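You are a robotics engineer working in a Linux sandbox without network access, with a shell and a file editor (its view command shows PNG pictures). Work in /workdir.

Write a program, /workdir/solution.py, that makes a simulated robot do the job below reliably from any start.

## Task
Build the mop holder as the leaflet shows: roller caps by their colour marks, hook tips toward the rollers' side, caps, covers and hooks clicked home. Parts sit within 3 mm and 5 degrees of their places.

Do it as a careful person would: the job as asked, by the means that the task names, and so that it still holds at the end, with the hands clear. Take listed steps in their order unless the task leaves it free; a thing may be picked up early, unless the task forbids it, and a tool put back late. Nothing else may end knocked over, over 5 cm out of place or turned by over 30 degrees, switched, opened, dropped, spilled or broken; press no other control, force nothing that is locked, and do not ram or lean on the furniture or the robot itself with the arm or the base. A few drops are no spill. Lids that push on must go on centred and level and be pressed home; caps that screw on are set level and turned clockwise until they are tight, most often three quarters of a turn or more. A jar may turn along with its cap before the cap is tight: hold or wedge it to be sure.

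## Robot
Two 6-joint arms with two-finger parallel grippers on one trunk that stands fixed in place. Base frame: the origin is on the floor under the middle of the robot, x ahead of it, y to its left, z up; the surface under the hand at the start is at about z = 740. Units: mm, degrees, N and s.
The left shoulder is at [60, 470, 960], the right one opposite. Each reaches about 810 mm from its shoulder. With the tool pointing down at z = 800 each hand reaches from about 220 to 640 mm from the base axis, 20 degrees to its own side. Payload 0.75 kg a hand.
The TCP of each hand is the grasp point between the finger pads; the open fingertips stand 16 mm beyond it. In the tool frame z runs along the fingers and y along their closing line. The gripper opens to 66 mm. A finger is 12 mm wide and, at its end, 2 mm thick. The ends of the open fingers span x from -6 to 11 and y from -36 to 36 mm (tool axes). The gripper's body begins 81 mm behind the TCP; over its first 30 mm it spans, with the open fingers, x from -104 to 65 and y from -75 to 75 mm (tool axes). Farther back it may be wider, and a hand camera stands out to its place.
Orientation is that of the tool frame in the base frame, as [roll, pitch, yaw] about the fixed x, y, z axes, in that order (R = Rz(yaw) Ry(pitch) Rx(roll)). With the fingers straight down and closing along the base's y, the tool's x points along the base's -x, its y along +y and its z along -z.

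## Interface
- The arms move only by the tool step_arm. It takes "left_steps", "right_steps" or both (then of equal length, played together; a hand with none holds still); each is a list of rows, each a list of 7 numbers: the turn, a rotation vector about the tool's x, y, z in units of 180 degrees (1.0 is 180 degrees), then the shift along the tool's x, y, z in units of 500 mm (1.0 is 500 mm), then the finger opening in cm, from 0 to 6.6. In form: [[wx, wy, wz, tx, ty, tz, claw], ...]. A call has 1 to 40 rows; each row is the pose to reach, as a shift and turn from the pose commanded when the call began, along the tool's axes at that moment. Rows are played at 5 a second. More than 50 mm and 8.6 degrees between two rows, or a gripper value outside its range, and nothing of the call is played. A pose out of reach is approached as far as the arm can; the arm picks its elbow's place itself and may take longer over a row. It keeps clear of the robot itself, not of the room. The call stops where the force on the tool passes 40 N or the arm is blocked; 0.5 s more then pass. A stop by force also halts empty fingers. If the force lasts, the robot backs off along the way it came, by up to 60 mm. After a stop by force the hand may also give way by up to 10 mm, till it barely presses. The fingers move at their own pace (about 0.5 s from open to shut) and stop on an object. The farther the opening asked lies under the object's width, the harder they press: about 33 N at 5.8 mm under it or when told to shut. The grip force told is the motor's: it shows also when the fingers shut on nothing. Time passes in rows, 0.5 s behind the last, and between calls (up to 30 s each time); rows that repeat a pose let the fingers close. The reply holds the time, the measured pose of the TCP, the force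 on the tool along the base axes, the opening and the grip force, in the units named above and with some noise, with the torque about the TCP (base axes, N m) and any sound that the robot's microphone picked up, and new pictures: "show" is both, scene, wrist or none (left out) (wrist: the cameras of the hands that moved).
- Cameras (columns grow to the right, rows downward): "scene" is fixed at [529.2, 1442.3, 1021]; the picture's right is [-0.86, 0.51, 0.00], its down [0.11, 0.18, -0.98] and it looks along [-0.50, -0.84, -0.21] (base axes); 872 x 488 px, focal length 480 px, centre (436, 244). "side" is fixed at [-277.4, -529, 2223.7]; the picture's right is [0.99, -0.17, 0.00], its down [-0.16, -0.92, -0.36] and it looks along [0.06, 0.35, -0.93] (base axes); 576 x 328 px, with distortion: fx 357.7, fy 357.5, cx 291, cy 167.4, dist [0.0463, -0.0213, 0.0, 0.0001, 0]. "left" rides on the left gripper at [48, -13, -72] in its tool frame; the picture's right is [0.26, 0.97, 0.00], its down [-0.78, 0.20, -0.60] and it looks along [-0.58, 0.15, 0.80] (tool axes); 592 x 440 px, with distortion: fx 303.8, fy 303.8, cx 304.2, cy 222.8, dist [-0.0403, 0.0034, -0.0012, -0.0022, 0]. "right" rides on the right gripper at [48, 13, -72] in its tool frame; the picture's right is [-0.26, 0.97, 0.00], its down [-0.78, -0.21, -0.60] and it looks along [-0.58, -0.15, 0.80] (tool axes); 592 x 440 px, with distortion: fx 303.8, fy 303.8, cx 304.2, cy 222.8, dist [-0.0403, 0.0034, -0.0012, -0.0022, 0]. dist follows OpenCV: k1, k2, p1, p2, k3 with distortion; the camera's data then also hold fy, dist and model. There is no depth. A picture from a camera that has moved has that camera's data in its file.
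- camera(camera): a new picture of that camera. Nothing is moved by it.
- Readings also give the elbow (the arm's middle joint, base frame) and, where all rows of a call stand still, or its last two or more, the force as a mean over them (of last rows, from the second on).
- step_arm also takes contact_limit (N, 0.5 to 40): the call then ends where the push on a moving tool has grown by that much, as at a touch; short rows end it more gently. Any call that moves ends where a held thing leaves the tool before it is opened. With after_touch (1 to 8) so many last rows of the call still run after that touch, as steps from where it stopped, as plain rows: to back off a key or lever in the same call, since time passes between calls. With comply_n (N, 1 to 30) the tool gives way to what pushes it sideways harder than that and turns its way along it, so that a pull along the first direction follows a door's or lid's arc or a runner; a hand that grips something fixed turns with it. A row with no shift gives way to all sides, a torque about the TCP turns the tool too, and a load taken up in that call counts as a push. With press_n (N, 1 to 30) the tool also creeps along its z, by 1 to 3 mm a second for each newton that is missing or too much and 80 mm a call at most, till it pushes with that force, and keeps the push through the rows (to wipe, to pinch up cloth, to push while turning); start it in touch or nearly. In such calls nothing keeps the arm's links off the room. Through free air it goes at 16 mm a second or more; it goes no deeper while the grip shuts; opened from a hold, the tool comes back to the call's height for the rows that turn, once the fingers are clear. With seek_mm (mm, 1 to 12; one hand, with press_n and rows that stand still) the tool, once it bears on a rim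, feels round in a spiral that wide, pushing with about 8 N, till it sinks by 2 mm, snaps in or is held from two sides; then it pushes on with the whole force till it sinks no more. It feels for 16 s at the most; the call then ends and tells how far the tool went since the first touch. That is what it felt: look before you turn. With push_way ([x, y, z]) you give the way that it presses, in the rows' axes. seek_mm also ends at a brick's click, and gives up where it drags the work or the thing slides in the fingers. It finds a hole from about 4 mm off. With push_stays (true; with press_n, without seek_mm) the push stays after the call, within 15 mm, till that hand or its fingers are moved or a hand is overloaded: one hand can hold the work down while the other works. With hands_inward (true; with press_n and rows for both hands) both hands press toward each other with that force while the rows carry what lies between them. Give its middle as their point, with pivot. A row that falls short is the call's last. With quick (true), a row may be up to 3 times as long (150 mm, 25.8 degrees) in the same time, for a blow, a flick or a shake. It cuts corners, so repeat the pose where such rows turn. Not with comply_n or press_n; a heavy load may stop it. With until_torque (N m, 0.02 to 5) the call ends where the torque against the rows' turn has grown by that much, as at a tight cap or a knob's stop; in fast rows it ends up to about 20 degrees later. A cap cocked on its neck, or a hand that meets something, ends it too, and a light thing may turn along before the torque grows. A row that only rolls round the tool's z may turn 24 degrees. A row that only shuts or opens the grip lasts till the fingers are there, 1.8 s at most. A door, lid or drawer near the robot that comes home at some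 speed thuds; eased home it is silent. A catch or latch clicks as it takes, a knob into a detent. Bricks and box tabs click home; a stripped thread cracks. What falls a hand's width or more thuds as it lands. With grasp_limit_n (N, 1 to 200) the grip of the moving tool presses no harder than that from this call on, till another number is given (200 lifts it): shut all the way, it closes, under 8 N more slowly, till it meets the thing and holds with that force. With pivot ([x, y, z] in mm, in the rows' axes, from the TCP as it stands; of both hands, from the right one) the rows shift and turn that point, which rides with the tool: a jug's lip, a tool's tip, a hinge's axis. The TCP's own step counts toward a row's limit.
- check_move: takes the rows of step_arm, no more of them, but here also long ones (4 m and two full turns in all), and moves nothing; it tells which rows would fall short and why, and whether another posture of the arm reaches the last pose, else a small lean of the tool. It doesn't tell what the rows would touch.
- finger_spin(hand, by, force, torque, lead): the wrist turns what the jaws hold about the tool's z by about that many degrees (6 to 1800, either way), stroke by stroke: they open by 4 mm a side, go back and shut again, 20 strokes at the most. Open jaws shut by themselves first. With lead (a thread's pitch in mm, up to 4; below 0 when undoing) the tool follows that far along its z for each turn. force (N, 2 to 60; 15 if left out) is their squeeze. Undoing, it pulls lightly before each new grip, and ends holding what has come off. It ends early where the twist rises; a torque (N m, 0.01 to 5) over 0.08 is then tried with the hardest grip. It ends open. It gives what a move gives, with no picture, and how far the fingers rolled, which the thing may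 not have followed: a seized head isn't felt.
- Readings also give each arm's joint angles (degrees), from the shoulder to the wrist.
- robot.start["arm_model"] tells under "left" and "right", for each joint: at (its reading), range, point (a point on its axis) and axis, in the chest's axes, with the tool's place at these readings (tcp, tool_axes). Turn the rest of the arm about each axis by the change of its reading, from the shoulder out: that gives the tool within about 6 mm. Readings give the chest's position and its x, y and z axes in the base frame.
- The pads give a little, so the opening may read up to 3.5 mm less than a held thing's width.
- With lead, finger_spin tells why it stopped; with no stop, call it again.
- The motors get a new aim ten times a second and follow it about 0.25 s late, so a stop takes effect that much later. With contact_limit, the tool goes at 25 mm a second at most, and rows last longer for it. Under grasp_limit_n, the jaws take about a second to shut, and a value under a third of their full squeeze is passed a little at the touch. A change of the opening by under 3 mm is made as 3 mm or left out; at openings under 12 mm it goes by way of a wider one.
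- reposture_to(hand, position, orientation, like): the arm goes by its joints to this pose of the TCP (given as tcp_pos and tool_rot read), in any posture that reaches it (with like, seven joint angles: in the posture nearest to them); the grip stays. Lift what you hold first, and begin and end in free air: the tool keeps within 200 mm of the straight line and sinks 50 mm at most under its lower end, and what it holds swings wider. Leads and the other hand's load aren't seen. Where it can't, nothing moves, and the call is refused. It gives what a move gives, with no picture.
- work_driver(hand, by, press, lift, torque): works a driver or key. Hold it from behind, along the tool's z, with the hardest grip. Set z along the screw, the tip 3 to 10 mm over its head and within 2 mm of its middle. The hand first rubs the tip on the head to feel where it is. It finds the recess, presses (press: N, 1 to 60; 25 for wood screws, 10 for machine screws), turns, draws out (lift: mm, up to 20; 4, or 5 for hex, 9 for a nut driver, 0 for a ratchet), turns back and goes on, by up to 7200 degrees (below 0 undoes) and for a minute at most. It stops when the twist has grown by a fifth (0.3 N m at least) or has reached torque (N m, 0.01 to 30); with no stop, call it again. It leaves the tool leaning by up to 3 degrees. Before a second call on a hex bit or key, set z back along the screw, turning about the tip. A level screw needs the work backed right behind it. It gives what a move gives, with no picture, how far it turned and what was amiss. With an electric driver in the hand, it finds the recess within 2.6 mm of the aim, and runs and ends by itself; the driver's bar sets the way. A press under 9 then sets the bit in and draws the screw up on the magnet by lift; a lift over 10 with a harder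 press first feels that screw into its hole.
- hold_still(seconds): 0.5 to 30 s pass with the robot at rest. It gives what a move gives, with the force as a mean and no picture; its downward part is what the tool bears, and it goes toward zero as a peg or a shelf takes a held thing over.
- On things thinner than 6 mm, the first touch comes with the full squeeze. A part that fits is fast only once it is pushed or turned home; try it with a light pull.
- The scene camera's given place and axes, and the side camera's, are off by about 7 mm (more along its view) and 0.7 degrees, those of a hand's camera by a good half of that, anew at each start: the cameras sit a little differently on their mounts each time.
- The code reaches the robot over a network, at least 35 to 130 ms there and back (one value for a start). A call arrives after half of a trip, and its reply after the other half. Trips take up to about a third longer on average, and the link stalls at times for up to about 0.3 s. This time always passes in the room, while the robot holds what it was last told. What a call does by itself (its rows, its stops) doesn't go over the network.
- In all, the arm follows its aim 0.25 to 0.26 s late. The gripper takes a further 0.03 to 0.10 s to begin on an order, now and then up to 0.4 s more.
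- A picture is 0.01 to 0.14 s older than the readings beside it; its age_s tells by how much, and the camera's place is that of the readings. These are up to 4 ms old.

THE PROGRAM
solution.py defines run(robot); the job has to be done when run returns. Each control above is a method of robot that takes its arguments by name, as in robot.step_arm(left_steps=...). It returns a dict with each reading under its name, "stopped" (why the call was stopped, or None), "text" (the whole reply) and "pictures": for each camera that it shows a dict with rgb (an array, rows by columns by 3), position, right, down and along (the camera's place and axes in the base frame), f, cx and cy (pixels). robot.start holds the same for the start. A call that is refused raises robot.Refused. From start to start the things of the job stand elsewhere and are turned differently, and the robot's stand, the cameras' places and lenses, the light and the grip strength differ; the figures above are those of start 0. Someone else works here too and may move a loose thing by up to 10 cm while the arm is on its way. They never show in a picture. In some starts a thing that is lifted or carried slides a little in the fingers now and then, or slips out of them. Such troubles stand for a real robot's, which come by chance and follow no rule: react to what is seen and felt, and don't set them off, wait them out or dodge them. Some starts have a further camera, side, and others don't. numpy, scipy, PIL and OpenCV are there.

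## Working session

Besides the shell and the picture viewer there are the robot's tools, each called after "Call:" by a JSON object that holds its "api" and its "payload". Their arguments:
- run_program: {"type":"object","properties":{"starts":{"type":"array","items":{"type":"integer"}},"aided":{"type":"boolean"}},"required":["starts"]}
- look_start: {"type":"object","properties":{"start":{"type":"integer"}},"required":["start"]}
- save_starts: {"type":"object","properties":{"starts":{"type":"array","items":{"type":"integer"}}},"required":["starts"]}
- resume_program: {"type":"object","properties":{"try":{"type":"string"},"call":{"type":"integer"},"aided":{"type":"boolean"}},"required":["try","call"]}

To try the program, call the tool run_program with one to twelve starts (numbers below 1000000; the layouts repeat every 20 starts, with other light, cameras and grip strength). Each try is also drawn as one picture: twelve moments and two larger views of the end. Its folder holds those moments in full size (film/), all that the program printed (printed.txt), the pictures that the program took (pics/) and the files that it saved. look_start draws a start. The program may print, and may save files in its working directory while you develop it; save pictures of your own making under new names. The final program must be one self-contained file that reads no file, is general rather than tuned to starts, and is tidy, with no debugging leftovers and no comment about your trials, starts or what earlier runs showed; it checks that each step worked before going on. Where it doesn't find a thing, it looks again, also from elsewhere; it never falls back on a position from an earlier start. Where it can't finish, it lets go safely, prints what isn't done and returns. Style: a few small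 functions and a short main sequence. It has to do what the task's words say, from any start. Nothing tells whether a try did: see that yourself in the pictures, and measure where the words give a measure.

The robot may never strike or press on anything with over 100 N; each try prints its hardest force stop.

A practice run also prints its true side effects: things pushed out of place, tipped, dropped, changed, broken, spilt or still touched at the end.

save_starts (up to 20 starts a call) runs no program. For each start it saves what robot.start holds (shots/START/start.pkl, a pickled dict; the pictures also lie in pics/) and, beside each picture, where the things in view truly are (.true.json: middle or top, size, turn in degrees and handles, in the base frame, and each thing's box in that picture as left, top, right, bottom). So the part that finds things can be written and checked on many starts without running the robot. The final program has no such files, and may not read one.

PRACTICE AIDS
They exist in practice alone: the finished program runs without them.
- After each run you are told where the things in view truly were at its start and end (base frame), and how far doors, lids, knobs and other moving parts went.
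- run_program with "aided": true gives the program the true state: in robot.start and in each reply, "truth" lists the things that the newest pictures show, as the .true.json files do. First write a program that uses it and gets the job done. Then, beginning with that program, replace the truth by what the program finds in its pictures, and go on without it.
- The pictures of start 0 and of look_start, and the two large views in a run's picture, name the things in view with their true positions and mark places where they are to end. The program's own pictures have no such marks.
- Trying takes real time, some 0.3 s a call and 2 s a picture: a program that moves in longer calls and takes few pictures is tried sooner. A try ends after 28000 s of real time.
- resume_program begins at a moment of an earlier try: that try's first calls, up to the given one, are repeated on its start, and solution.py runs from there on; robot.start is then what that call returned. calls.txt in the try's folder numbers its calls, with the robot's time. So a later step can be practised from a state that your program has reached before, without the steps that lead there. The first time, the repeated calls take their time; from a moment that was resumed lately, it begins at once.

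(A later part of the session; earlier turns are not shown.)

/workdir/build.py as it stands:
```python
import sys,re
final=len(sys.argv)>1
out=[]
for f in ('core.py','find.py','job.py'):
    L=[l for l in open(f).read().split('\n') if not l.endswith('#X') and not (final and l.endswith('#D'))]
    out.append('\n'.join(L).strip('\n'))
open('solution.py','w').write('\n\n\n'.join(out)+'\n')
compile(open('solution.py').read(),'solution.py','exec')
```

```bash
cd /workdir && cat job.py
```

```text
from find import *  #X

# ---------------------------------------------------------------- the bench

LEVELS = np.array([741, 745, 749, 753, 757, 762, 769, 777, 786, 793, 800])
SLAB = block(0, 0, (450, 90, 0))


class Stuck(Exception):
    """The job can't go on."""


@lru_cache
def hand_points(opening):
    """Points on the underside of the fingers and of the gripper's body, in the tool's frame."""
    t = np.array([0, .1, .2, .35, .5, .7, 1])[:, None, None]
    finger = (FINGER[:4] * (1 - t) + FINGER[4:] * t).reshape(-1, 3)
    finger = np.vstack([finger, (finger[::2] + finger[1::2]) / 2]) + [0, opening / 2, 0]
    body = [(x, y, -77) for x in np.linspace(-104, 65, 12) for y in np.linspace(-75, 75, 11)]
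    return np.vstack([finger, finger * [1, -1, 1], body])


@lru_cache
def part_points(kind):
    return np.vstack([points for _, points in HULLS[kind]])


class Terrain:
    """For several heights, how far each cell of the table is from anything that reaches higher."""

    def __init__(self, heights):
        self.heights = heights
        self.gaps = np.array([cv2.distanceTransform(np.uint8(heights < z), cv2.DIST_L2, 3) for z in LEVELS])

    def crowding(self, points, margin=4):
        """By how much, in all, points come nearer than margin to things."""
        i, j = np.clip(np.round(points[:, :2] - CORNER).astype(int), 0, np.array(CELLS) - 1).T
        level = np.searchsorted(LEVELS, points[:, 2]) - 1
        return np.maximum(margin - self.gaps[level, i, j] * (level >= 0), 0).sum()


class Bench(Tracker):
    """The trays, the loose parts and the parts already mounted."""

    def __init__(self, robot):
        super().__init__(robot)
        self.trays, self.loose = {}, []

    def floor(self, spare=(35, 110), plate=True):
        """A map of the height at which parts rest, and zero away from the trays and the table between them."""
        heights = np.zeros(CELLS, np.float32)
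        outline = block(0, 0, (300 + 2 * spare[0], 168 + 2 * spare[1], 0))
        if self.trays:
            paint(heights, np.vstack([apply(tray, outline) for tray in self.trays.values()]), TABLE)
        for tray in self.trays.values():
            paint(heights, apply(tray, block(0, 0, (298, 166, 0))), TRAY_FLOOR)
        return paint(heights, apply(self.plate(), SLAB), PLATE_TOP) if plate else heights

    def terrain(self, without=None):
        heights = np.full(CELLS, TABLE, np.float32)
        for tray in self.trays.values():
            paint(heights, apply(tray, block(0, 0, (300, 168, 0))), PLATE_TOP)
            paint(heights, apply(tray, block(0, 0, (290, 158, 0))), TRAY_FLOOR)
        solids = moved(self.plate(), [(None, SLAB)] + PLATE + self.placed)
        solids += [solid for part in self.loose if part is not without for solid in moved(part.pose, HULLS[part.kind])]
        for _, points in sorted(solids, key=lambda solid: solid[1][:, 2].max()):
            paint(heights, points, points[:, 2].max())
        return Terrain(heights)

    def travel(self, arm, goal, claw=None, load=None, without=None):
        """Takes the hand, and the points of its load, over all that is in the way to a pose."""
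        for other in self.arms:
            if other is not arm and tip(other.pose())[1] * other.sign < 300:
                self.park(other)
        self.lead(arm, goal, claw, load, without)

    def lead(self, arm, goal, claw=None, load=None, without=None):
        terrain, start = self.terrain(without), arm.pose()
        points = np.vstack([hand_points(arm.claw if claw is None else claw)] + ([] if load is None else [load]))
        for top in max(tip(start)[2], tip(goal)[2]) + np.arange(0, 120, 6):
            way = arm.arc(above(start, top - tip(start)[2]), above(goal, top - tip(goal)[2]))
            if not any(terrain.crowding(apply(above(pose, -8), points), 12) for pose in way):
                break
        if top > tip(start)[2] + 3 and tip(start)[2] < 830:
            arm.glide(way[0], 14)
        arm.go(way[1:] + way[-1:] + between(way[-1], goal, 10), claw)

    def park(self, arm):
        self.lead(arm, hand_at((330, 400 * arm.sign, 900), 0))

    def look_at(self, arm, point, distance, yaw, lean):
        goal = arm.sight(point, distance, yaw, lean)
        if goal is not None:
            self.travel(arm, goal, 66)
        return arm.look()

    def free_floor(self, plan):
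        taken = plan.draw(np.zeros(CELLS, np.uint8), self.plate(), PLATE + self.placed, 1)
        return self.floor() * (cv2.dilate(taken, disc(7)) == 0)

    def notice(self, view):
        """Replaces what was known of the loose parts within a view by what it shows."""
        plan = Plan(view)
        found = plan.parts(self.free_floor(plan))
        note(view, *[part.fit for part in found], floor=(dict(self.trays), self.plate(), list(self.placed)))  #D
        for part in self.loose:
            part.gone = plan.shows(part) > .97
            twins = [new for new in found if norm(new.middle() - part.middle()) < 15]
            if twins and not part.gone and plan.shows(twins[0]) < .8:
                found.remove(twins[0])
            else:
                part.gone |= bool(twins)
        self.loose = [part for part in self.loose if not part.gone] + found
        say('   sees', ' '.join('%s%s(%d,%d)%d/%d' % (p.kind[:2], '' if upright(p.pose) else '_', *p.middle()[:2], 99 * p.fit.share, 99 * p.fill) for p in found))  #D


# ---------------------------------------------------------------- planning

WIDTHS = dict(roller=27.8, level=11.8, hook=21, cover=28, red=21.7, blue=21.7, green=21.7)
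MIDDLES = dict(roller=12.5, level=9, hook=8, cover=7, red=8, blue=8, green=8)
SPARE = 11


def twins(kind, pose):
    """The poses that a part's symmetry makes equal to this one."""
    return [pose @ turn(2, angle) for angle in range(0, 360, dict(hook=360, level=180).get(kind, 15))]


def grips(kind, leans):
    """Poses of the hand on a part, in the part's frame."""
    return [hand_at((0, 0, MIDDLES[kind]), yaw, lean) @ shift(0, 0, 3.5)
            for yaw in range(0, 360, 90 if kind == 'hook' else 360) for lean in leans]


def effort(arm, terrain, hand, kind):
    """How awkward a pose of the opened hand is; infinite where it is out of reach."""
    if abs(hand[2, 1]) > .2 or not -.7 < hand[2, 0] < .52 or hand[2, 2] > 0:
        return np.inf
    q = arm.joints(hand)
    room = min((q - LOWEST).min(), (HIGHEST - q).min())
    if room < 3 or apply(hand, (0, 0, -200))[0] < 215:
        return np.inf
    return (terrain.crowding(apply(hand, hand_points(WIDTHS[kind] + SPARE))) + max(75 - q[2], 0) ** 2 / 100
            + abs(q[5] - q[3]) / 30 + 6 * hand[2, 0] ** 2 + max(15 - room, 0) / 2)


class Move:
    """One carry: the arm, the part, its grip, the part's pose before and after, and the effort of it all."""

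    def __init__(self, cost=np.inf, arm=None, part=None, grip=None, start=None, end=None, final=False):
        self.cost, self.arm, self.part, self.grip, self.start, self.end, self.final = cost, arm, part, grip, start, end, final


def cheapest(moves):
    return min([Move(), *moves], key=lambda move: move.cost)


def carries(bench, terrain, part, ends, leans=range(-10, 35, 5)):
    """The ways to carry a part to one of the given poses; ends maps a grip to poses and their further effort."""
    for arm, grip in product(bench.arms, grips(part.kind, leans)):
        cost, start = min(((effort(arm, terrain, pose @ grip, part.kind), pose) for pose in twins(part.kind, part.pose)),
                          key=lambda pair: pair[0])
        if cost < np.inf:
            for end, further in ends(grip):
                yield Move(cost + further + effort(arm, terrain, end @ grip, part.kind), arm, part, grip, start, end)


def direct(bench, terrain, part, seat):
    ends = [(pose, 0) for pose in twins(part.kind, bench.plate() @ seat.pose)]
    move = cheapest(carries(bench, terrain, part, lambda grip: ends))
    move.final = True
    return move


def free_spot(bench, terrain, distance, radius):
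    """The best place on the table or in a tray with nothing within radius; distance rates the cells."""
    floor = bench.floor((-4, -4))
    gap = np.where(floor == TABLE, terrain.gaps[0], terrain.gaps[1] * (floor == TRAY_FLOOR))
    cell = np.unravel_index(np.argmin(distance + 30 * np.maximum(radius - gap, 0) + 1e4 * (gap == 0)), CELLS)
    return *GRID[cell], floor[cell]


def tilted(kind, pose, grip, angle):
    """A resting pose tipped about the closing line of a grip, on its lowest edge."""
    axis = (pose @ grip)[:3, 1]
    tipped = frame(twist(np.r_[0, 0, 0, axis * angle])[:3, :3] @ pose[:3, :3], pose[:3, 3])
    return above(tipped, pose[2, 3] - apply(tipped, part_points(kind))[:, 2].min())


def plan_move(bench, part, seat):
    """The next carry that brings a part nearer to its seat: there, to the other hand, or onto its foot."""
    terrain, kind = bench.terrain(part), part.kind
    move = direct(bench, terrain, part, seat) if upright(part.pose) else Move()
    if move.cost < 25:
        return move
    reach = [norm(GRID - shoulder[:2], axis=2) for shoulder in SHOULDERS.values()]
    spots = [free_spot(bench, terrain, np.maximum(*reach), 28)]
    if not upright(part.pose):
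        spots.append(free_spot(bench, terrain, norm(GRID - (430, 330 * np.sign(part.pose[1, 3])), axis=2), 45))
    stops = [flat(*spot, yaw) for spot in spots for yaw in YAWS.get(kind, [0])[::2]]
    stops = [(stop, 20 + min(direct(bench, terrain, Part(kind, stop), seat).cost, 60)) for stop in stops]
    stops = [(twin, further) for stop, further in stops for twin in twins(kind, stop)]
    if upright(part.pose):
        stops = [(stop, further) for stop, further in stops if further < 80]
        return cheapest([move, *carries(bench, terrain, part, lambda grip: stops)])

    def tipped(grip):
        return [(tilted(kind, stop, grip, -angle * np.sign(grip[2, 0])), further + abs(angle) / 3)
                for stop, further in stops for angle in (18, 26)]
    lying = frame(part.pose[:3, :3], (0, 0, 0))
    lying = above(lying, -apply(lying, part_points(kind))[:, 2].min())
    turned = [(flat(*spots[1], yaw) @ lying, 150 + abs(wrap(yaw + np.degrees(np.arctan2(*lying[1::-1, 2])))) / 10)
              for yaw in range(0, 360, 30)]
    return cheapest([*carries(bench, terrain, part, tipped, (-56, -48, 60, 68)),
                     *carries(bench, terrain, part, lambda grip: turned, (-100, -90, -80, 80, 90, 100))])


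# ---------------------------------------------------------------- handling

def pick(bench, move):
    """Grips the part where a last look shows it; returns its pose in the hand, or None."""
    arm, kind = move.arm, move.part.kind
    opening = WIDTHS[kind] + SPARE
    bench.travel(arm, above(move.start @ move.grip, 48), 66)
    bench.notice(arm.look())
    near = [(pose, part) for part in bench.loose if part.kind == kind and part is not move.part
            for pose in twins(kind, part.pose)
            if norm(part.middle() - move.part.middle()) < 8 and norm(untwist(inv(pose) @ move.start)[3:]) < 12]
    if not near:
        say('   not there')  #D
        bench.loose = [part for part in bench.loose if part is not move.part]
        return None
    pose, part = min(near, key=lambda pair: norm(untwist(inv(pair[0]) @ move.start)[3:]))
    goal = pose @ move.grip
    arm.glide(above(goal, 30), claw=opening)
    arm.settle(above(goal, 30), 1.5, 6, 2, tries=2)
    arm.glide(above(goal, 1), 6)
    arm.settle(goal, 1, 1.2, 2, tries=3)
    miss = tip(arm.pose()) - tip(goal)
    width = arm.grip(0) if norm(miss) < 4 else 0
    say('   pick', miss, 'width', float(width), 'moved', part.middle() - move.part.middle())  #D
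    bench.loose.remove(part)
    if abs(width + 1 - WIDTHS[kind]) > 2.5:
        let_go(arm, opening)
        bench.notice(arm.look())
        return None
    slip = untwist(inv(arm.pose()) @ goal)
    return twist(slip * [1, 0, 1, 0, 1, 0]) @ inv(move.grip)


def let_go(arm, opening):
    arm.grip(opening)
    arm.glide(above(arm.pose(), 48), 10)


def in_hand(arm, view, kind, held):
    """The held part's pose in the hand as the view shows it, or None."""
    if abs(arm.width + 1 - WIDTHS[kind]) > 2.5:
        return None
    axes = np.kron(np.eye(2), held[:3, :3])
    axes[:3, 3:] = np.radians(np.cross(held[:3, :3].T, held[:3, :3] @ (0, 0, MIDDLES[kind]))).T
    for doubt, reaches in ((1, (10, 6, 4, 3, 2)), (4, (30, 22, 16, 10, 6, 4, 3, 2))):
        cov = inv(axes) @ spread(1.5 * doubt, .4, doubt, .5, 2 * doubt, .5) @ inv(axes).T
        fit = view.fit(inv(arm.mount) @ held, SHAPES[kind], cov, reaches, step=3)
        say('   in hand', fit.hits, '%.2f' % fit.share, axes @ untwist(inv(held) @ arm.mount @ fit.pose)); note(view, fit, held=held, kind=kind)  #D
        if fit.share > .6:
            view.hidden |= view.cover(fit.pose, HULLS[kind], 4)
            return arm.mount @ fit.pose


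def set_down(bench, move, held):
    arm, kind = move.arm, move.part.kind
    bench.travel(arm, above(move.end @ inv(held), 14), load=apply(held, part_points(kind)))
    held = in_hand(arm, arm.look(), kind, held) if True else held
    if held is not None:
        goal = move.end @ inv(held)
        arm.glide(goal, 4)
        arm.settle(above(goal, -.5), 3, 1, 3, tries=2)
        say('   down', tip(arm.pose()) - tip(goal))  #D
    let_go(arm, WIDTHS[kind] + SPARE)
    arm.grip(66)
    bench.notice(arm.look())


def lower(arm, goal, point, depth):
    """Lowers the hand in short steps, steering a point of it, till it is down or held up; returns its height."""
    def height():
        return (apply(arm.pose(), point) - apply(goal, point))[2]
    stalls = 0
    while stalls < 2 and height() > .5:
        before = height()
        arm.glide(above(goal, max(before - (2 if before > depth - 4 else 6), -.5)), 3)
        stalls = stalls + 1 if before - height() < .6 else 0
        say('      lower', apply(arm.pose(), point) - apply(goal, point), arm.reply[arm.side + '_force'])  #D
    return height()


def insert(bench, move, held, seat):
    arm, kind = move.arm, seat.kind
    local = inv(bench.plate()) @ move.end
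    bench.travel(arm, above(move.end @ inv(held), seat.depth + 12), load=apply(held, part_points(kind)))
    view = arm.look()
    held = in_hand(arm, view, kind, held)
    plate = bench.see_plate(view, (8, 5, 3, 2, 2))
    say('   plate', bench.last.hits, '%.2f' % bench.last.share, bench.last.innov, None if plate is None else untwist(inv(bench.plate()) @ plate))  #D
    if held is None or plate is None:
        raise Stuck('lost')
    goal, point = shift(*apply(plate, local[:3, 3]) - apply(bench.plate(), local[:3, 3])) @ bench.plate() @ local @ inv(held), held[:3, 3]
    arm.glide(above(goal, seat.depth + 6), 3)
    ok = arm.settle(above(goal, seat.depth + 4), .5, 2.5, 1, point, 5)
    say('   settled', ok, arm.n, apply(arm.pose(), point) - apply(goal, point), 'q', arm.q)  #D
    height = lower(arm, goal, point, seat.depth)
    clicks = arm.clicks
    for force in (4, 9, 14, 19, 24)[:5 if seat.clicks else 1]:
        arm.push(above(goal, height), force)
        height = (apply(arm.pose(), point) - apply(goal, point))[2]
        say('      push', force, apply(arm.pose(), point) - apply(goal, point), arm.reply[arm.side + '_force'])  #D
        if arm.clicks > clicks:
            break
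    arm.push(arm.pose(), 0)
    let_go(arm, WIDTHS[kind] + SPARE - 3)
    bench.doubt_plate(1.5)
    arm.grip(66)
    view = arm.look()
    bench.placed += moved(seat.pose, SHAPES[kind])
    plate = bench.see_plate(view, (8, 5, 3, 2, 2))
    if plate is not None:
        fit = view.fit(inv(view.camera()) @ plate @ seat.pose, SHAPES[kind], spread(.3, .3, 4, .3, .3, 1), (16, 10, 6, 4, 3, 2), step=3)
        say('   RESULT', kind, 'clicked' if arm.clicks > clicks else '-', height, fit.hits, '%.2f' % fit.share, untwist(inv(plate @ seat.pose) @ view.camera() @ fit.pose)); note(view, fit)  #D
    return True


# ---------------------------------------------------------------- the job

class Seat:
    """A part's place on the plate, how far it slides on, and whether it clicks home."""

    def __init__(self, kind, at, z, depth, clicks):
        self.kind, self.pose, self.depth, self.clicks = kind, shift(*at, z), depth, clicks


SEATS = ([Seat('level', CRADLE, 0, 4, False)] + [Seat('roller', at, 0, 33, False) for at in AXLES]
         + [Seat(min(MARKS, key=lambda colour: abs(MARKS[colour][0] - at[0])), at, 24.2, 9, True) for at in AXLES]
         + [Seat('hook', at, 0, 10, True) for at in STUDS] + [Seat('cover', at, 0, 7.5, True) for at in BOSSES])


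def calibrate(bench, arm):
    """Finds the plate, and learns the arm's errors from sights of it."""
    for offset, distance, turned, lean in ((0, 330, 0, -10), (60, 230, 35, 0), (130, 170, -30, -10), (130, 150, 20, 10)):
        point = apply(bench.plate(), (offset * arm.sign * np.sign(bench.plate()[1, 0]), 0, 0))
        bench.see_plate(bench.look_at(arm, point, distance, arm.heading(point) + turned * arm.sign, lean))
        say(arm.side, 'plate', bench.last.hits, '%.2f' % bench.last.share, bench.state[-3:])  #D


def find_trays(bench):
    for arm in bench.arms:
        for x, y in product((450, 380, 520), (350, 280, 420)):
            point = np.array([x, bench.plate()[1, 3] + y * arm.sign, TABLE])
            tray = find_tray(Plan(bench.look_at(arm, point, 400, -15 * arm.sign, -25)))
            if tray is not None and tray[1, 3] * arm.sign > 0:
                bench.trays[arm.side] = tray
                say(arm.side, 'tray', tray[:2, 3], yaw_of(tray))  #D
                break
        else:
            raise Stuck('a tray was not found')


def survey(bench, arm):
    tray = bench.trays[arm.side]
    for x, y in ((-70, -60), (70, -60), (70, 60), (-70, 60)):
        bench.notice(bench.look_at(arm, apply(tray, (x, y, 0)), 260, yaw_of(tray) - 15 * arm.sign, -20))


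def haul(bench):
    """Draws the plate, by its outer axles, to where the hands reach all of it."""
    trays = list(bench.trays.values())
    middle = np.mean([apply(tray, (-66, 0, 0)) for tray in trays], 0)
    start = bench.state[-3:].copy()
    yaw = np.degrees(np.arctan2(*(trays[0] - trays[1])[1::-1, 3]))
    way = np.r_[middle[:2] - start[:2], (yaw - start[2] + 90) % 180 - 90]
    holds = []
    for arm in bench.arms:
        axle = apply(bench.plate(), (140 * arm.sign * np.sign(bench.plate()[1, 0]), 12, 9))
        hands = [hand_at(axle, arm.heading(axle), lean) for lean in range(10, 45, 4)]
        hold = inv(bench.plate()) @ next((hand for hand in hands if arm.room(hand) > 8), hands[-1])
        bench.lead(arm, above(bench.plate() @ hold, 55), 40)
        bench.see_plate(arm.look())
        arm.glide(bench.plate() @ hold, 8)
        arm.settle(bench.plate() @ hold, 1, 2, 2, tries=3)
        say(arm.side, 'holds', float(arm.grip(0)))  #D
        arm.grip(0)
        holds.append((arm, inv(bench.plate()) @ arm.pose()))
    steps = int(norm(way * [1, 1, 3]) / 22) + 1
    for k, (arm, hold) in product(range(1, steps + 1), holds):
        x, y, yaw = start + way * k / steps
        arm.glide(flat(x, y, PLATE_TOP, yaw) @ hold)
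    for arm, _ in holds:
        arm.grip(30)
    bench.state[-3:] = start + way
    bench.doubt_plate(8)
    for arm, _ in holds:
        let_go(arm, 30)
        bench.see_plate(arm.look())
        say(arm.side, 'plate', bench.last.hits, '%.2f' % bench.last.share, bench.state[-3:], 'wanted', start + way)  #D


def mount(bench, seat):
    for attempt in range(10):
        parts = [part for part in bench.loose if part.kind == seat.kind]
        t = time.time()  #D
        move = cheapest(plan_move(bench, part, seat) for part in parts)
        if move.arm is None:
            say('no move for', seat.kind, len(parts))  #D
            for arm in bench.arms:
                survey(bench, arm)
            continue
        say(seat.kind, seat.pose[:2, 3], move.arm.side, 'cost', move.cost, 'from', move.start[:3, 3], 'to', move.end[:3, 3], 'FINAL' if move.final else '', 'lean', *[np.degrees(np.arcsin(-(p @ move.grip)[2, 0])) for p in (move.start, move.end)], 'yaw', *[wrap(yaw_of(p @ move.grip) + 180) for p in (move.start, move.end)], 't', time.time() - t)  #D
        held = pick(bench, move)
        if held is None:
            continue
        if not move.final:
            set_down(bench, move, held)
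        elif insert(bench, move, held, seat):
            return
    raise Stuck('no %s could be mounted' % seat.kind)


def run(robot):
    robot = Rec(robot)  #D
    bench = Bench(robot)
    bench.state[-3:] = 480, 0, -90
    try:
        for arm in bench.arms:
            arm.find_mount(arm.view(robot.start['pictures'][arm.side]))
            arm.resync()
        for arm in bench.arms[::-1]:
            calibrate(bench, arm)
        find_trays(bench)
        for arm in bench.arms[::-1]:
            survey(bench, arm)
        haul(bench)
        for seat in SEATS:
            mount(bench, seat)
    except Stuck as reason:
        print('Not done:', reason)
    finally:  #D
        dump()  #D
    for arm in bench.arms:
        bench.park(arm)
```

```bash
cd /workdir && sed -i 's/lime=(blue < -.55) \& (red < .04)/lime=(blue < -.55) \& (abs(red + .08) < .12)/' core.py && grep -n "lime=" core.py && python3 build.py && cat dbg.py && cat off.py && cat redo.py
```

```text
67:             green=[(-1, 1, -.15)] * 2, blue=[(-.8, -.2, 1)] * 2, lime=[(.4, .6, -1)] * 2)
130:                lime=(blue < -.55) & (abs(red + .08) < .12), khaki=(abs(blue + .26) < .15) & (abs(red - .09) < .1))
import pickle, time, numpy as np, cv2
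from vis import *
np.set_printoptions(precision=1,suppress=True,linewidth=190)
class D: robot=None; shots=[]; ims={}; lines=[]; views=[]
class Rec:
    """wraps the robot and counts calls"""
    def __init__(s,robot): s.r=robot; s.start=robot.start; s.Refused=robot.Refused; s.n=0; s.log=[]; s.pics=0; D.robot=s
    def __getattr__(s,n):
        def f(**kw):
            r=getattr(s.r,n)(**kw); s.n+=1; s.pics+=n=='camera'; s.last=r
            if 'truth' in r and r['truth']: s.truth=r['truth']
            s.log.append((n,kw,{k:v for k,v in r.items() if k not in('pictures','truth')})); return r
        return f
def say(*a):
    a=['%.1f'%x if isinstance(x,(float,np.floating)) else x for x in a]
    line='%4d '%(D.robot.n if D.robot else 0)+' '.join(map(str,a))
    if D.robot:
        with open('log.txt','a') as f: f.write(line+'\n')
def drawfit(v,fit,s=2,box=None,o=None):
    if o is None: o=cv2.resize(v.rgb,None,fx=s,fy=s,interpolation=cv2.INTER_CUBIC)
    if hasattr(fit,'dbg'):
        for p,g in zip(fit.dbg[0],fit.dbg[4]): cv2.circle(o,tuple(np.round((p+.5)*s-.5).astype(int)),0 if s==1 else 1,(255,255,0) if g else (255,0,255),-1)
    if box: o=o[box[1]*s:box[3]*s,box[0]*s:box[2]*s]
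    return o
def pack(v):
    return dict(rgb=v.rgb,f=v.f,cx=v.centre[0],cy=v.centre[1],dist=v.dist,q=v.q,side=v.arm.side,opening=v.opening,mount=v.arm.mount.copy(),cam=v.camera(),cast=v.arm.cast,errors=v.arm.errors.copy())
def note(v,*fits,**extra):
    """remember a view with the fits drawn on it"""
    if not D.robot: return
    if not hasattr(v,'key'):
        v.key=D.robot.n; p=pack(v); p['rgb']=cv2.imencode('.png',v.rgb)[1]; p['fits']=[]; v.pk=p; D.shots.append((v.key,p))
    v.pk['fits']+=[(f.dbg[0].astype(np.float32),f.dbg[4]) for f in fits if hasattr(f,'dbg')]; v.pk.update(extra); v.pk['cam']=v.camera()
def dump():
    pickle.dump((D.robot.log,D.shots,None),open('log.pkl','wb'))
"""offline helpers: rebuild views from packs; python3 off.py RUN key key ... -> v/a.png"""
import pickle, glob, sys
from core import *
from dbg import *
class FakeArm:
    def __init__(s,p): s.p=p; s.mount=p['mount']; s.cast=p.get('cast',np.array([0,-.02])); s.side=p['side']; s.sign=1 if s.side=='left' else -1
    def pose(s,q=None,errors=None): return s.p['cam']@inv(s.mount)
def mk(p):
    if p['rgb'].ndim<3: p['rgb']=cv2.imdecode(p['rgb'],1)
    v=View(p); v.arm=FakeArm(p); v.q=p['q']; v.opening=p['opening']; v.pk=p
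    v.hidden=v.cover(inv(p['mount']),fingers(p['opening'])+fingers(p['opening'],KNUCKLE),4); return v
def load(run): return pickle.load(open(glob.glob(f'/workdir/runs/{run}/log.pkl')[0],'rb'))
def get(run,*tags): return [mk(s) for t,s in load(run)[1] if not tags or t in tags]
def shown(p,s=1,box=None):
    if p['rgb'].ndim<3: p['rgb']=cv2.imdecode(p['rgb'],1)
    o=cv2.resize((255*(p['rgb']/255.)**.8).astype(np.uint8),None,fx=s,fy=s,interpolation=cv2.INTER_CUBIC)
    for uv,good in p.get('fits',[]):
        for u,g in zip(uv,good): cv2.circle(o,tuple(np.round((u+.5)*s-.5).astype(int)),0 if s<2 else 1,(255,255,0) if g else (255,0,255),-1)
    return o if box is None else o[int(box[1]*s):int(box[3]*s),int(box[0]*s):int(box[2]*s)].copy()
if __name__=='__main__':
    ims=[]; S=None; s=1; box=None
    for a in sys.argv[1:]:
        if 'start' in a: S=load(a)[1]
        elif a=='z': s=2; box=(150,40,450,300)
        else:
            lo,hi=(a.split('-')+[a])[:2]
            for k,p in S:
                if int(lo)<=k<=int(hi): o=shown(p,s,box); cv2.putText(o,str(k),(4,16),0,.6,(0,255,255),2); ims.append(o)
    o=tile(ims,3 if len(ims)<10 else 4 if len(ims)<17 else 6); k=min(1,1800/o.shape[1])
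    save('/workdir/v/a.png',cv2.resize(o,None,fx=k,fy=k,interpolation=cv2.INTER_AREA))
"""re-run detection offline: python3 redo.py RUN key..."""
import sys
from off import *
from job import *
def bench_for(p):
    B=Bench.__new__(Bench); B.trays,P,B.placed=p['floor']; B.state=np.array([P[0,3],P[1,3],yaw_of(P)]); B.loose=[]; return B
def plan_for(p):
    v=mk(p); B=bench_for(p); P=Plan(v); return v,B,P,P.parts(B.free_floor(P))
if __name__=='__main__':
    ims=[]
    for a in sys.argv[1:]:
        if 'start' in a: S=dict(load(a)[1]); continue
        p=S[int(a)]; v,B,P,F=plan_for(p)
        print(a,' '.join('%s%s(%d,%d)%d/%d%s'%(q.kind[:2],'' if upright(q.pose) else '_',*q.middle()[:2],99*q.fit.share,99*q.fill,'' if q in F else '?') for q in F+[q for q in P.tried if q not in F and q.fit.share+q.fill>1.1]),len(P.tried))
        p['fits']=[(q.fit.dbg[0],q.fit.dbg[4]) for q in F if hasattr(q.fit,'dbg')]; ims.append(shown(p))
        c=v.ground(np.array([296.,130]),750)[:2]-CORNER; m=np.zeros(CELLS+(3,),np.uint8); m[P.seen]=60
        for k,col in dict(slate=(200,0,200),white=(255,255,255),red=(255,0,0),green=(0,255,0),blue=(0,0,255),lime=(255,255,0)).items(): m[P.masks[k]&P.seen]=col
        ims.append(cv2.resize(cv2.getRectSubPix(m,(296,220),(c[1],c[0])),None,fx=2,fy=2,interpolation=cv2.INTER_NEAREST))
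    o=tile(ims,4 if len(ims)>2 else 2); k=min(1,1800/o.shape[1]); save('v/a.png',cv2.resize(o,None,fx=k,fy=k,interpolation=cv2.INTER_AREA))
```

Call:
{"api": "run_program", "payload": {"starts": [3,1,2,11], "aided": true}}

```text
start 3: the program ran to its end; ended at 934 s after 679 calls; force stops 0; side effects: rack hook is still touched; picture: runs/018_start3/film.png
truly, at the start (base frame, mm): mop holder plate middle [491.0, -85.0, 763.0], turned 65.0 degrees; rubber roller middle [333.0, 314.0, 756.0], turned 91.0 degrees; rubber roller middle [334.0, 264.0, 756.0], turned 91.0 degrees; rubber roller middle [312.0, 207.0, 756.0], turned 156.0 degrees; rubber roller middle [421.0, 320.0, 756.0], turned 64.0 degrees; rubber roller middle [394.0, 264.0, 756.0], turned 91.0 degrees; rubber roller middle [430.0, 213.0, 756.0], turned -13.0 degrees; spirit level middle [539.0, -507.0, 751.0], turned 179.0 degrees; red roller cap middle [575.0, 329.0, 752.0], turned 44.0 degrees; red roller cap middle [501.0, 327.0, 752.0], turned -108.0 degrees; blue roller cap middle [573.0, 217.0, 752.0], turned 85.0 degrees; blue roller cap middle [474.0, 215.0, 752.0], turned 91.0 degrees; green roller cap middle [562.0, 264.0, 752.0], turned -114.0 degrees; green roller cap middle [474.0, 265.0, 752.0], turned 91.0 degrees; cloth hook middle [372.0, -371.0, 755.0], turned 81.0 degrees; cloth hook middle [380.0, -472.0, 755.0], turned -18.0 degrees
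truly, at the end (base frame, mm): mop holder plate middle [369.0, -81.0, 763.0], turned 91.0 degrees; rubber roller middle [354.0, 59.0, 764.0], turned 87.0 degrees; rubber roller middle [356.0, 8.0, 764.0], turned 47.0 degrees; rubber roller middle [357.0, -57.0, 764.0], turned 82.0 degrees; rubber roller middle [357.0, -106.0, 764.0], turned -70.0 degrees; rubber roller middle [360.0, -222.0, 764.0], turned 47.0 degrees; rubber roller middle [359.0, -172.0, 764.0], turned -57.0 degrees; spirit level middle [345.0, -25.0, 759.0], turned -89.0 degrees; red roller cap middle [359.0, -171.0, 784.0], turned -67.0 degrees; red roller cap middle [360.0, -221.0, 784.0], turned -123.0 degrees; blue roller cap middle [358.0, -106.0, 784.0], turned 25.0 degrees; blue roller cap middle [357.0, -56.0, 784.0], turned 58.0 degrees; green roller cap middle [355.0, 59.0, 784.0], turned -160.0 degrees; green roller cap middle [356.0, 9.0, 784.0], turned -1.0 degrees; cloth hook middle [372.0, -371.0, 755.0], turned 84.0 degrees; cloth hook middle [366.0, -255.0, 763.0], turned 93.0 degrees
Not done: lost

start 1: the program ran to its end; ended at 788 s after 571 calls; force stops 0; side effects: rack hook is still touched; picture: runs/018_start1/film.png
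truly, at the start (base frame, mm): mop holder plate middle [548.0, 14.0, 763.0], turned -100.0 degrees; rubber roller middle [319.0, 407.0, 756.0], turned 63.0 degrees; rubber roller middle [340.0, 350.0, 756.0], turned 97.0 degrees; rubber roller middle [346.0, 301.0, 756.0], turned 97.0 degrees; rubber roller middle [422.0, 408.0, 756.0], turned 103.0 degrees; rubber roller middle [400.0, 358.0, 756.0], turned 97.0 degrees; rubber roller middle [406.0, 308.0, 756.0], turned 97.0 degrees; spirit level middle [535.0, -268.0, 751.0], turned -19.0 degrees; red roller cap middle [533.0, 424.0, 752.0], turned 97.0 degrees; red roller cap middle [473.0, 417.0, 752.0], turned 97.0 degrees; blue roller cap middle [511.0, 330.0, 752.0], turned -149.0 degrees; blue roller cap middle [466.0, 306.0, 752.0], turned 162.0 degrees; green roller cap middle [566.0, 383.0, 752.0], turned -136.0 degrees; green roller cap middle [482.0, 381.0, 752.0], turned -160.0 degrees; cloth hook middle [330.0, -292.0, 766.0], turned -82.0 degrees; cloth hook middle [333.0, -372.0, 766.0], turned -98.0 degrees
truly, at the end (base frame, mm): mop holder plate middle [358.0, 23.0, 763.0], turned -87.0 degrees; rubber roller middle [377.0, -116.0, 764.0], turned -97.0 degrees; rubber roller middle [374.0, -66.0, 764.0], turned -64.0 degrees; rubber roller middle [366.0, 114.0, 764.0], turned 77.0 degrees; rubber roller middle [371.0, -1.0, 764.0], turned 1.0 degrees; rubber roller middle [364.0, 164.0, 764.0], turned 70.0 degrees; rubber roller middle [369.0, 48.0, 764.0], turned 69.0 degrees; spirit level middle [385.0, -33.0, 759.0], turned 93.0 degrees; red roller cap middle [364.0, 164.0, 786.0], turned 56.0 degrees; red roller cap middle [366.0, 114.0, 784.0], turned 39.0 degrees; blue roller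 cap middle [369.0, 49.0, 784.0], turned -176.0 degrees; blue roller cap middle [371.0, -1.0, 784.0], turned 165.0 degrees; green roller cap middle [374.0, -66.0, 786.0], turned 154.0 degrees; green roller cap middle [374.0, -113.0, 788.0], turned 71.0 degrees; cloth hook middle [329.0, 80.0, 774.0], turned -87.0 degrees; cloth hook middle [323.0, -404.0, 915.0], turned -91.0 degrees
Not done: lost

start 2: the program ran to its end; ended at 1082 s after 742 calls; force stops 0; side effects: rack cover is still touched; picture: runs/018_start2/film.png
truly, at the start (base frame, mm): mop holder plate middle [475.0, -92.0, 763.0], turned -78.0 degrees; rubber roller middle [316.0, 311.0, 756.0], turned -2.0 degrees; rubber roller middle [339.0, 267.0, 756.0], turned 96.0 degrees; rubber roller middle [323.0, 199.0, 756.0], turned 37.0 degrees; rubber roller middle [393.0, 323.0, 756.0], turned 96.0 degrees; rubber roller middle [398.0, 273.0, 756.0], turned 96.0 degrees; rubber roller middle [404.0, 224.0, 756.0], turned 96.0 degrees; spirit level middle [535.0, -502.0, 751.0], turned -94.0 degrees; red roller cap middle [550.0, 323.0, 752.0], turned -148.0 degrees; red roller cap middle [472.0, 332.0, 752.0], turned 96.0 degrees; blue roller cap middle [543.0, 239.0, 752.0], turned 96.0 degrees; blue roller cap middle [441.0, 243.0, 752.0], turned -2.0 degrees; green roller cap middle [580.0, 277.0, 752.0], turned 97.0 degrees; green roller cap middle [478.0, 282.0, 752.0], turned 96.0 degrees; cloth hook middle [340.0, -396.0, 755.0], turned 21.0 degrees; cloth hook middle [350.0, -453.0, 755.0], turned -149.0 degrees
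truly, at the end (base frame, mm): mop holder plate middle [372.0, -72.0, 763.0], turned -90.0 degrees; rubber roller middle [383.0, -212.0, 764.0], turned -36.0 degrees; rubber roller middle [384.0, -97.0, 764.0], turned -39.0 degrees; rubber roller middle [383.0, -162.0, 764.0], turned 30.0 degrees; rubber roller middle [384.0, -47.0, 764.0], turned -24.0 degrees; rubber roller middle [384.0, 69.0, 764.0], turned 72.0 degrees; rubber roller middle [384.0, 18.0, 764.0], turned 66.0 degrees; spirit level middle [398.0, -126.0, 764.0], turned -91.0 degrees; red roller cap middle [384.0, 18.0, 784.0], turned 166.0 degrees; red roller cap middle [384.0, 68.0, 784.0], turned 65.0 degrees; blue roller cap middle [384.0, -47.0, 784.0], turned 66.0 degrees; blue roller cap middle [384.0, -97.0, 784.0], turned -77.0 degrees; green roller cap middle [383.0, -212.0, 784.0], turned 37.0 degrees; green roller cap middle [384.0, -162.0, 784.0], turned 36.0 degrees; cloth hook middle [345.0, -129.0, 774.0], turned -90.0 degrees; cloth hook middle [345.0, -14.0, 774.0], turned -90.0 degrees
Not done: lost

start 11: the program ran to its end; ended at 1012 s after 746 calls; force stops 0; side effects: none; picture: runs/018_start11/film.png
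truly, at the start (base frame, mm): mop holder plate middle [435.0, -35.0, 763.0], turned -84.0 degrees; rubber roller middle [301.0, 397.0, 756.0], turned -26.0 degrees; rubber roller middle [313.0, 335.0, 756.0], turned 92.0 degrees; rubber roller middle [344.0, 273.0, 756.0], turned 117.0 degrees; rubber roller middle [404.0, 388.0, 756.0], turned -24.0 degrees; rubber roller middle [373.0, 337.0, 756.0], turned 92.0 degrees; rubber roller middle [405.0, 284.0, 756.0], turned -175.0 degrees; spirit level middle [384.0, -309.0, 751.0], turned -20.0 degrees; red roller cap middle [512.0, 391.0, 752.0], turned 92.0 degrees; red roller cap middle [452.0, 389.0, 752.0], turned 92.0 degrees; blue roller cap middle [497.0, 243.0, 748.0], turned -38.0 degrees; blue roller cap middle [455.0, 290.0, 752.0], turned 92.0 degrees; green roller cap middle [513.0, 341.0, 752.0], turned 92.0 degrees; green roller cap middle [453.0, 339.0, 752.0], turned 92.0 degrees; cloth hook middle [296.0, -335.0, 766.0], turned -84.0 degrees; cloth hook middle [296.0, -415.0, 766.0], turned -100.0 degrees
truly, at the end (base frame, mm): mop holder plate middle [335.0, -3.0, 763.0], turned -92.0 degrees; rubber roller middle [343.0, -143.0, 764.0], turned -58.0 degrees; rubber roller middle [344.0, -94.0, 764.0], turned 165.0 degrees; rubber roller middle [346.0, -28.0, 764.0], turned 160.0 degrees; rubber roller middle [347.0, 21.0, 764.0], turned 42.0 degrees; rubber roller middle [351.0, 137.0, 764.0], turned 61.0 degrees; rubber roller middle [349.0, 87.0, 764.0], turned 154.0 degrees; spirit level middle [357.0, -62.0, 759.0], turned 88.0 degrees; red roller cap middle [351.0, 136.0, 784.0], turned 45.0 degrees; red roller cap middle [349.0, 86.0, 784.0], turned 46.0 degrees; blue roller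 cap middle [346.0, -28.0, 784.0], turned 171.0 degrees; blue roller cap middle [347.0, 21.0, 784.0], turned 60.0 degrees; green roller cap middle [341.0, -85.0, 789.0], turned 85.0 degrees; green roller cap middle [342.0, -143.0, 784.0], turned 31.0 degrees; cloth hook middle [313.0, 170.0, 774.0], turned -92.0 degrees; cloth hook middle [258.0, -40.0, 751.0], turned -149.0 degrees
```

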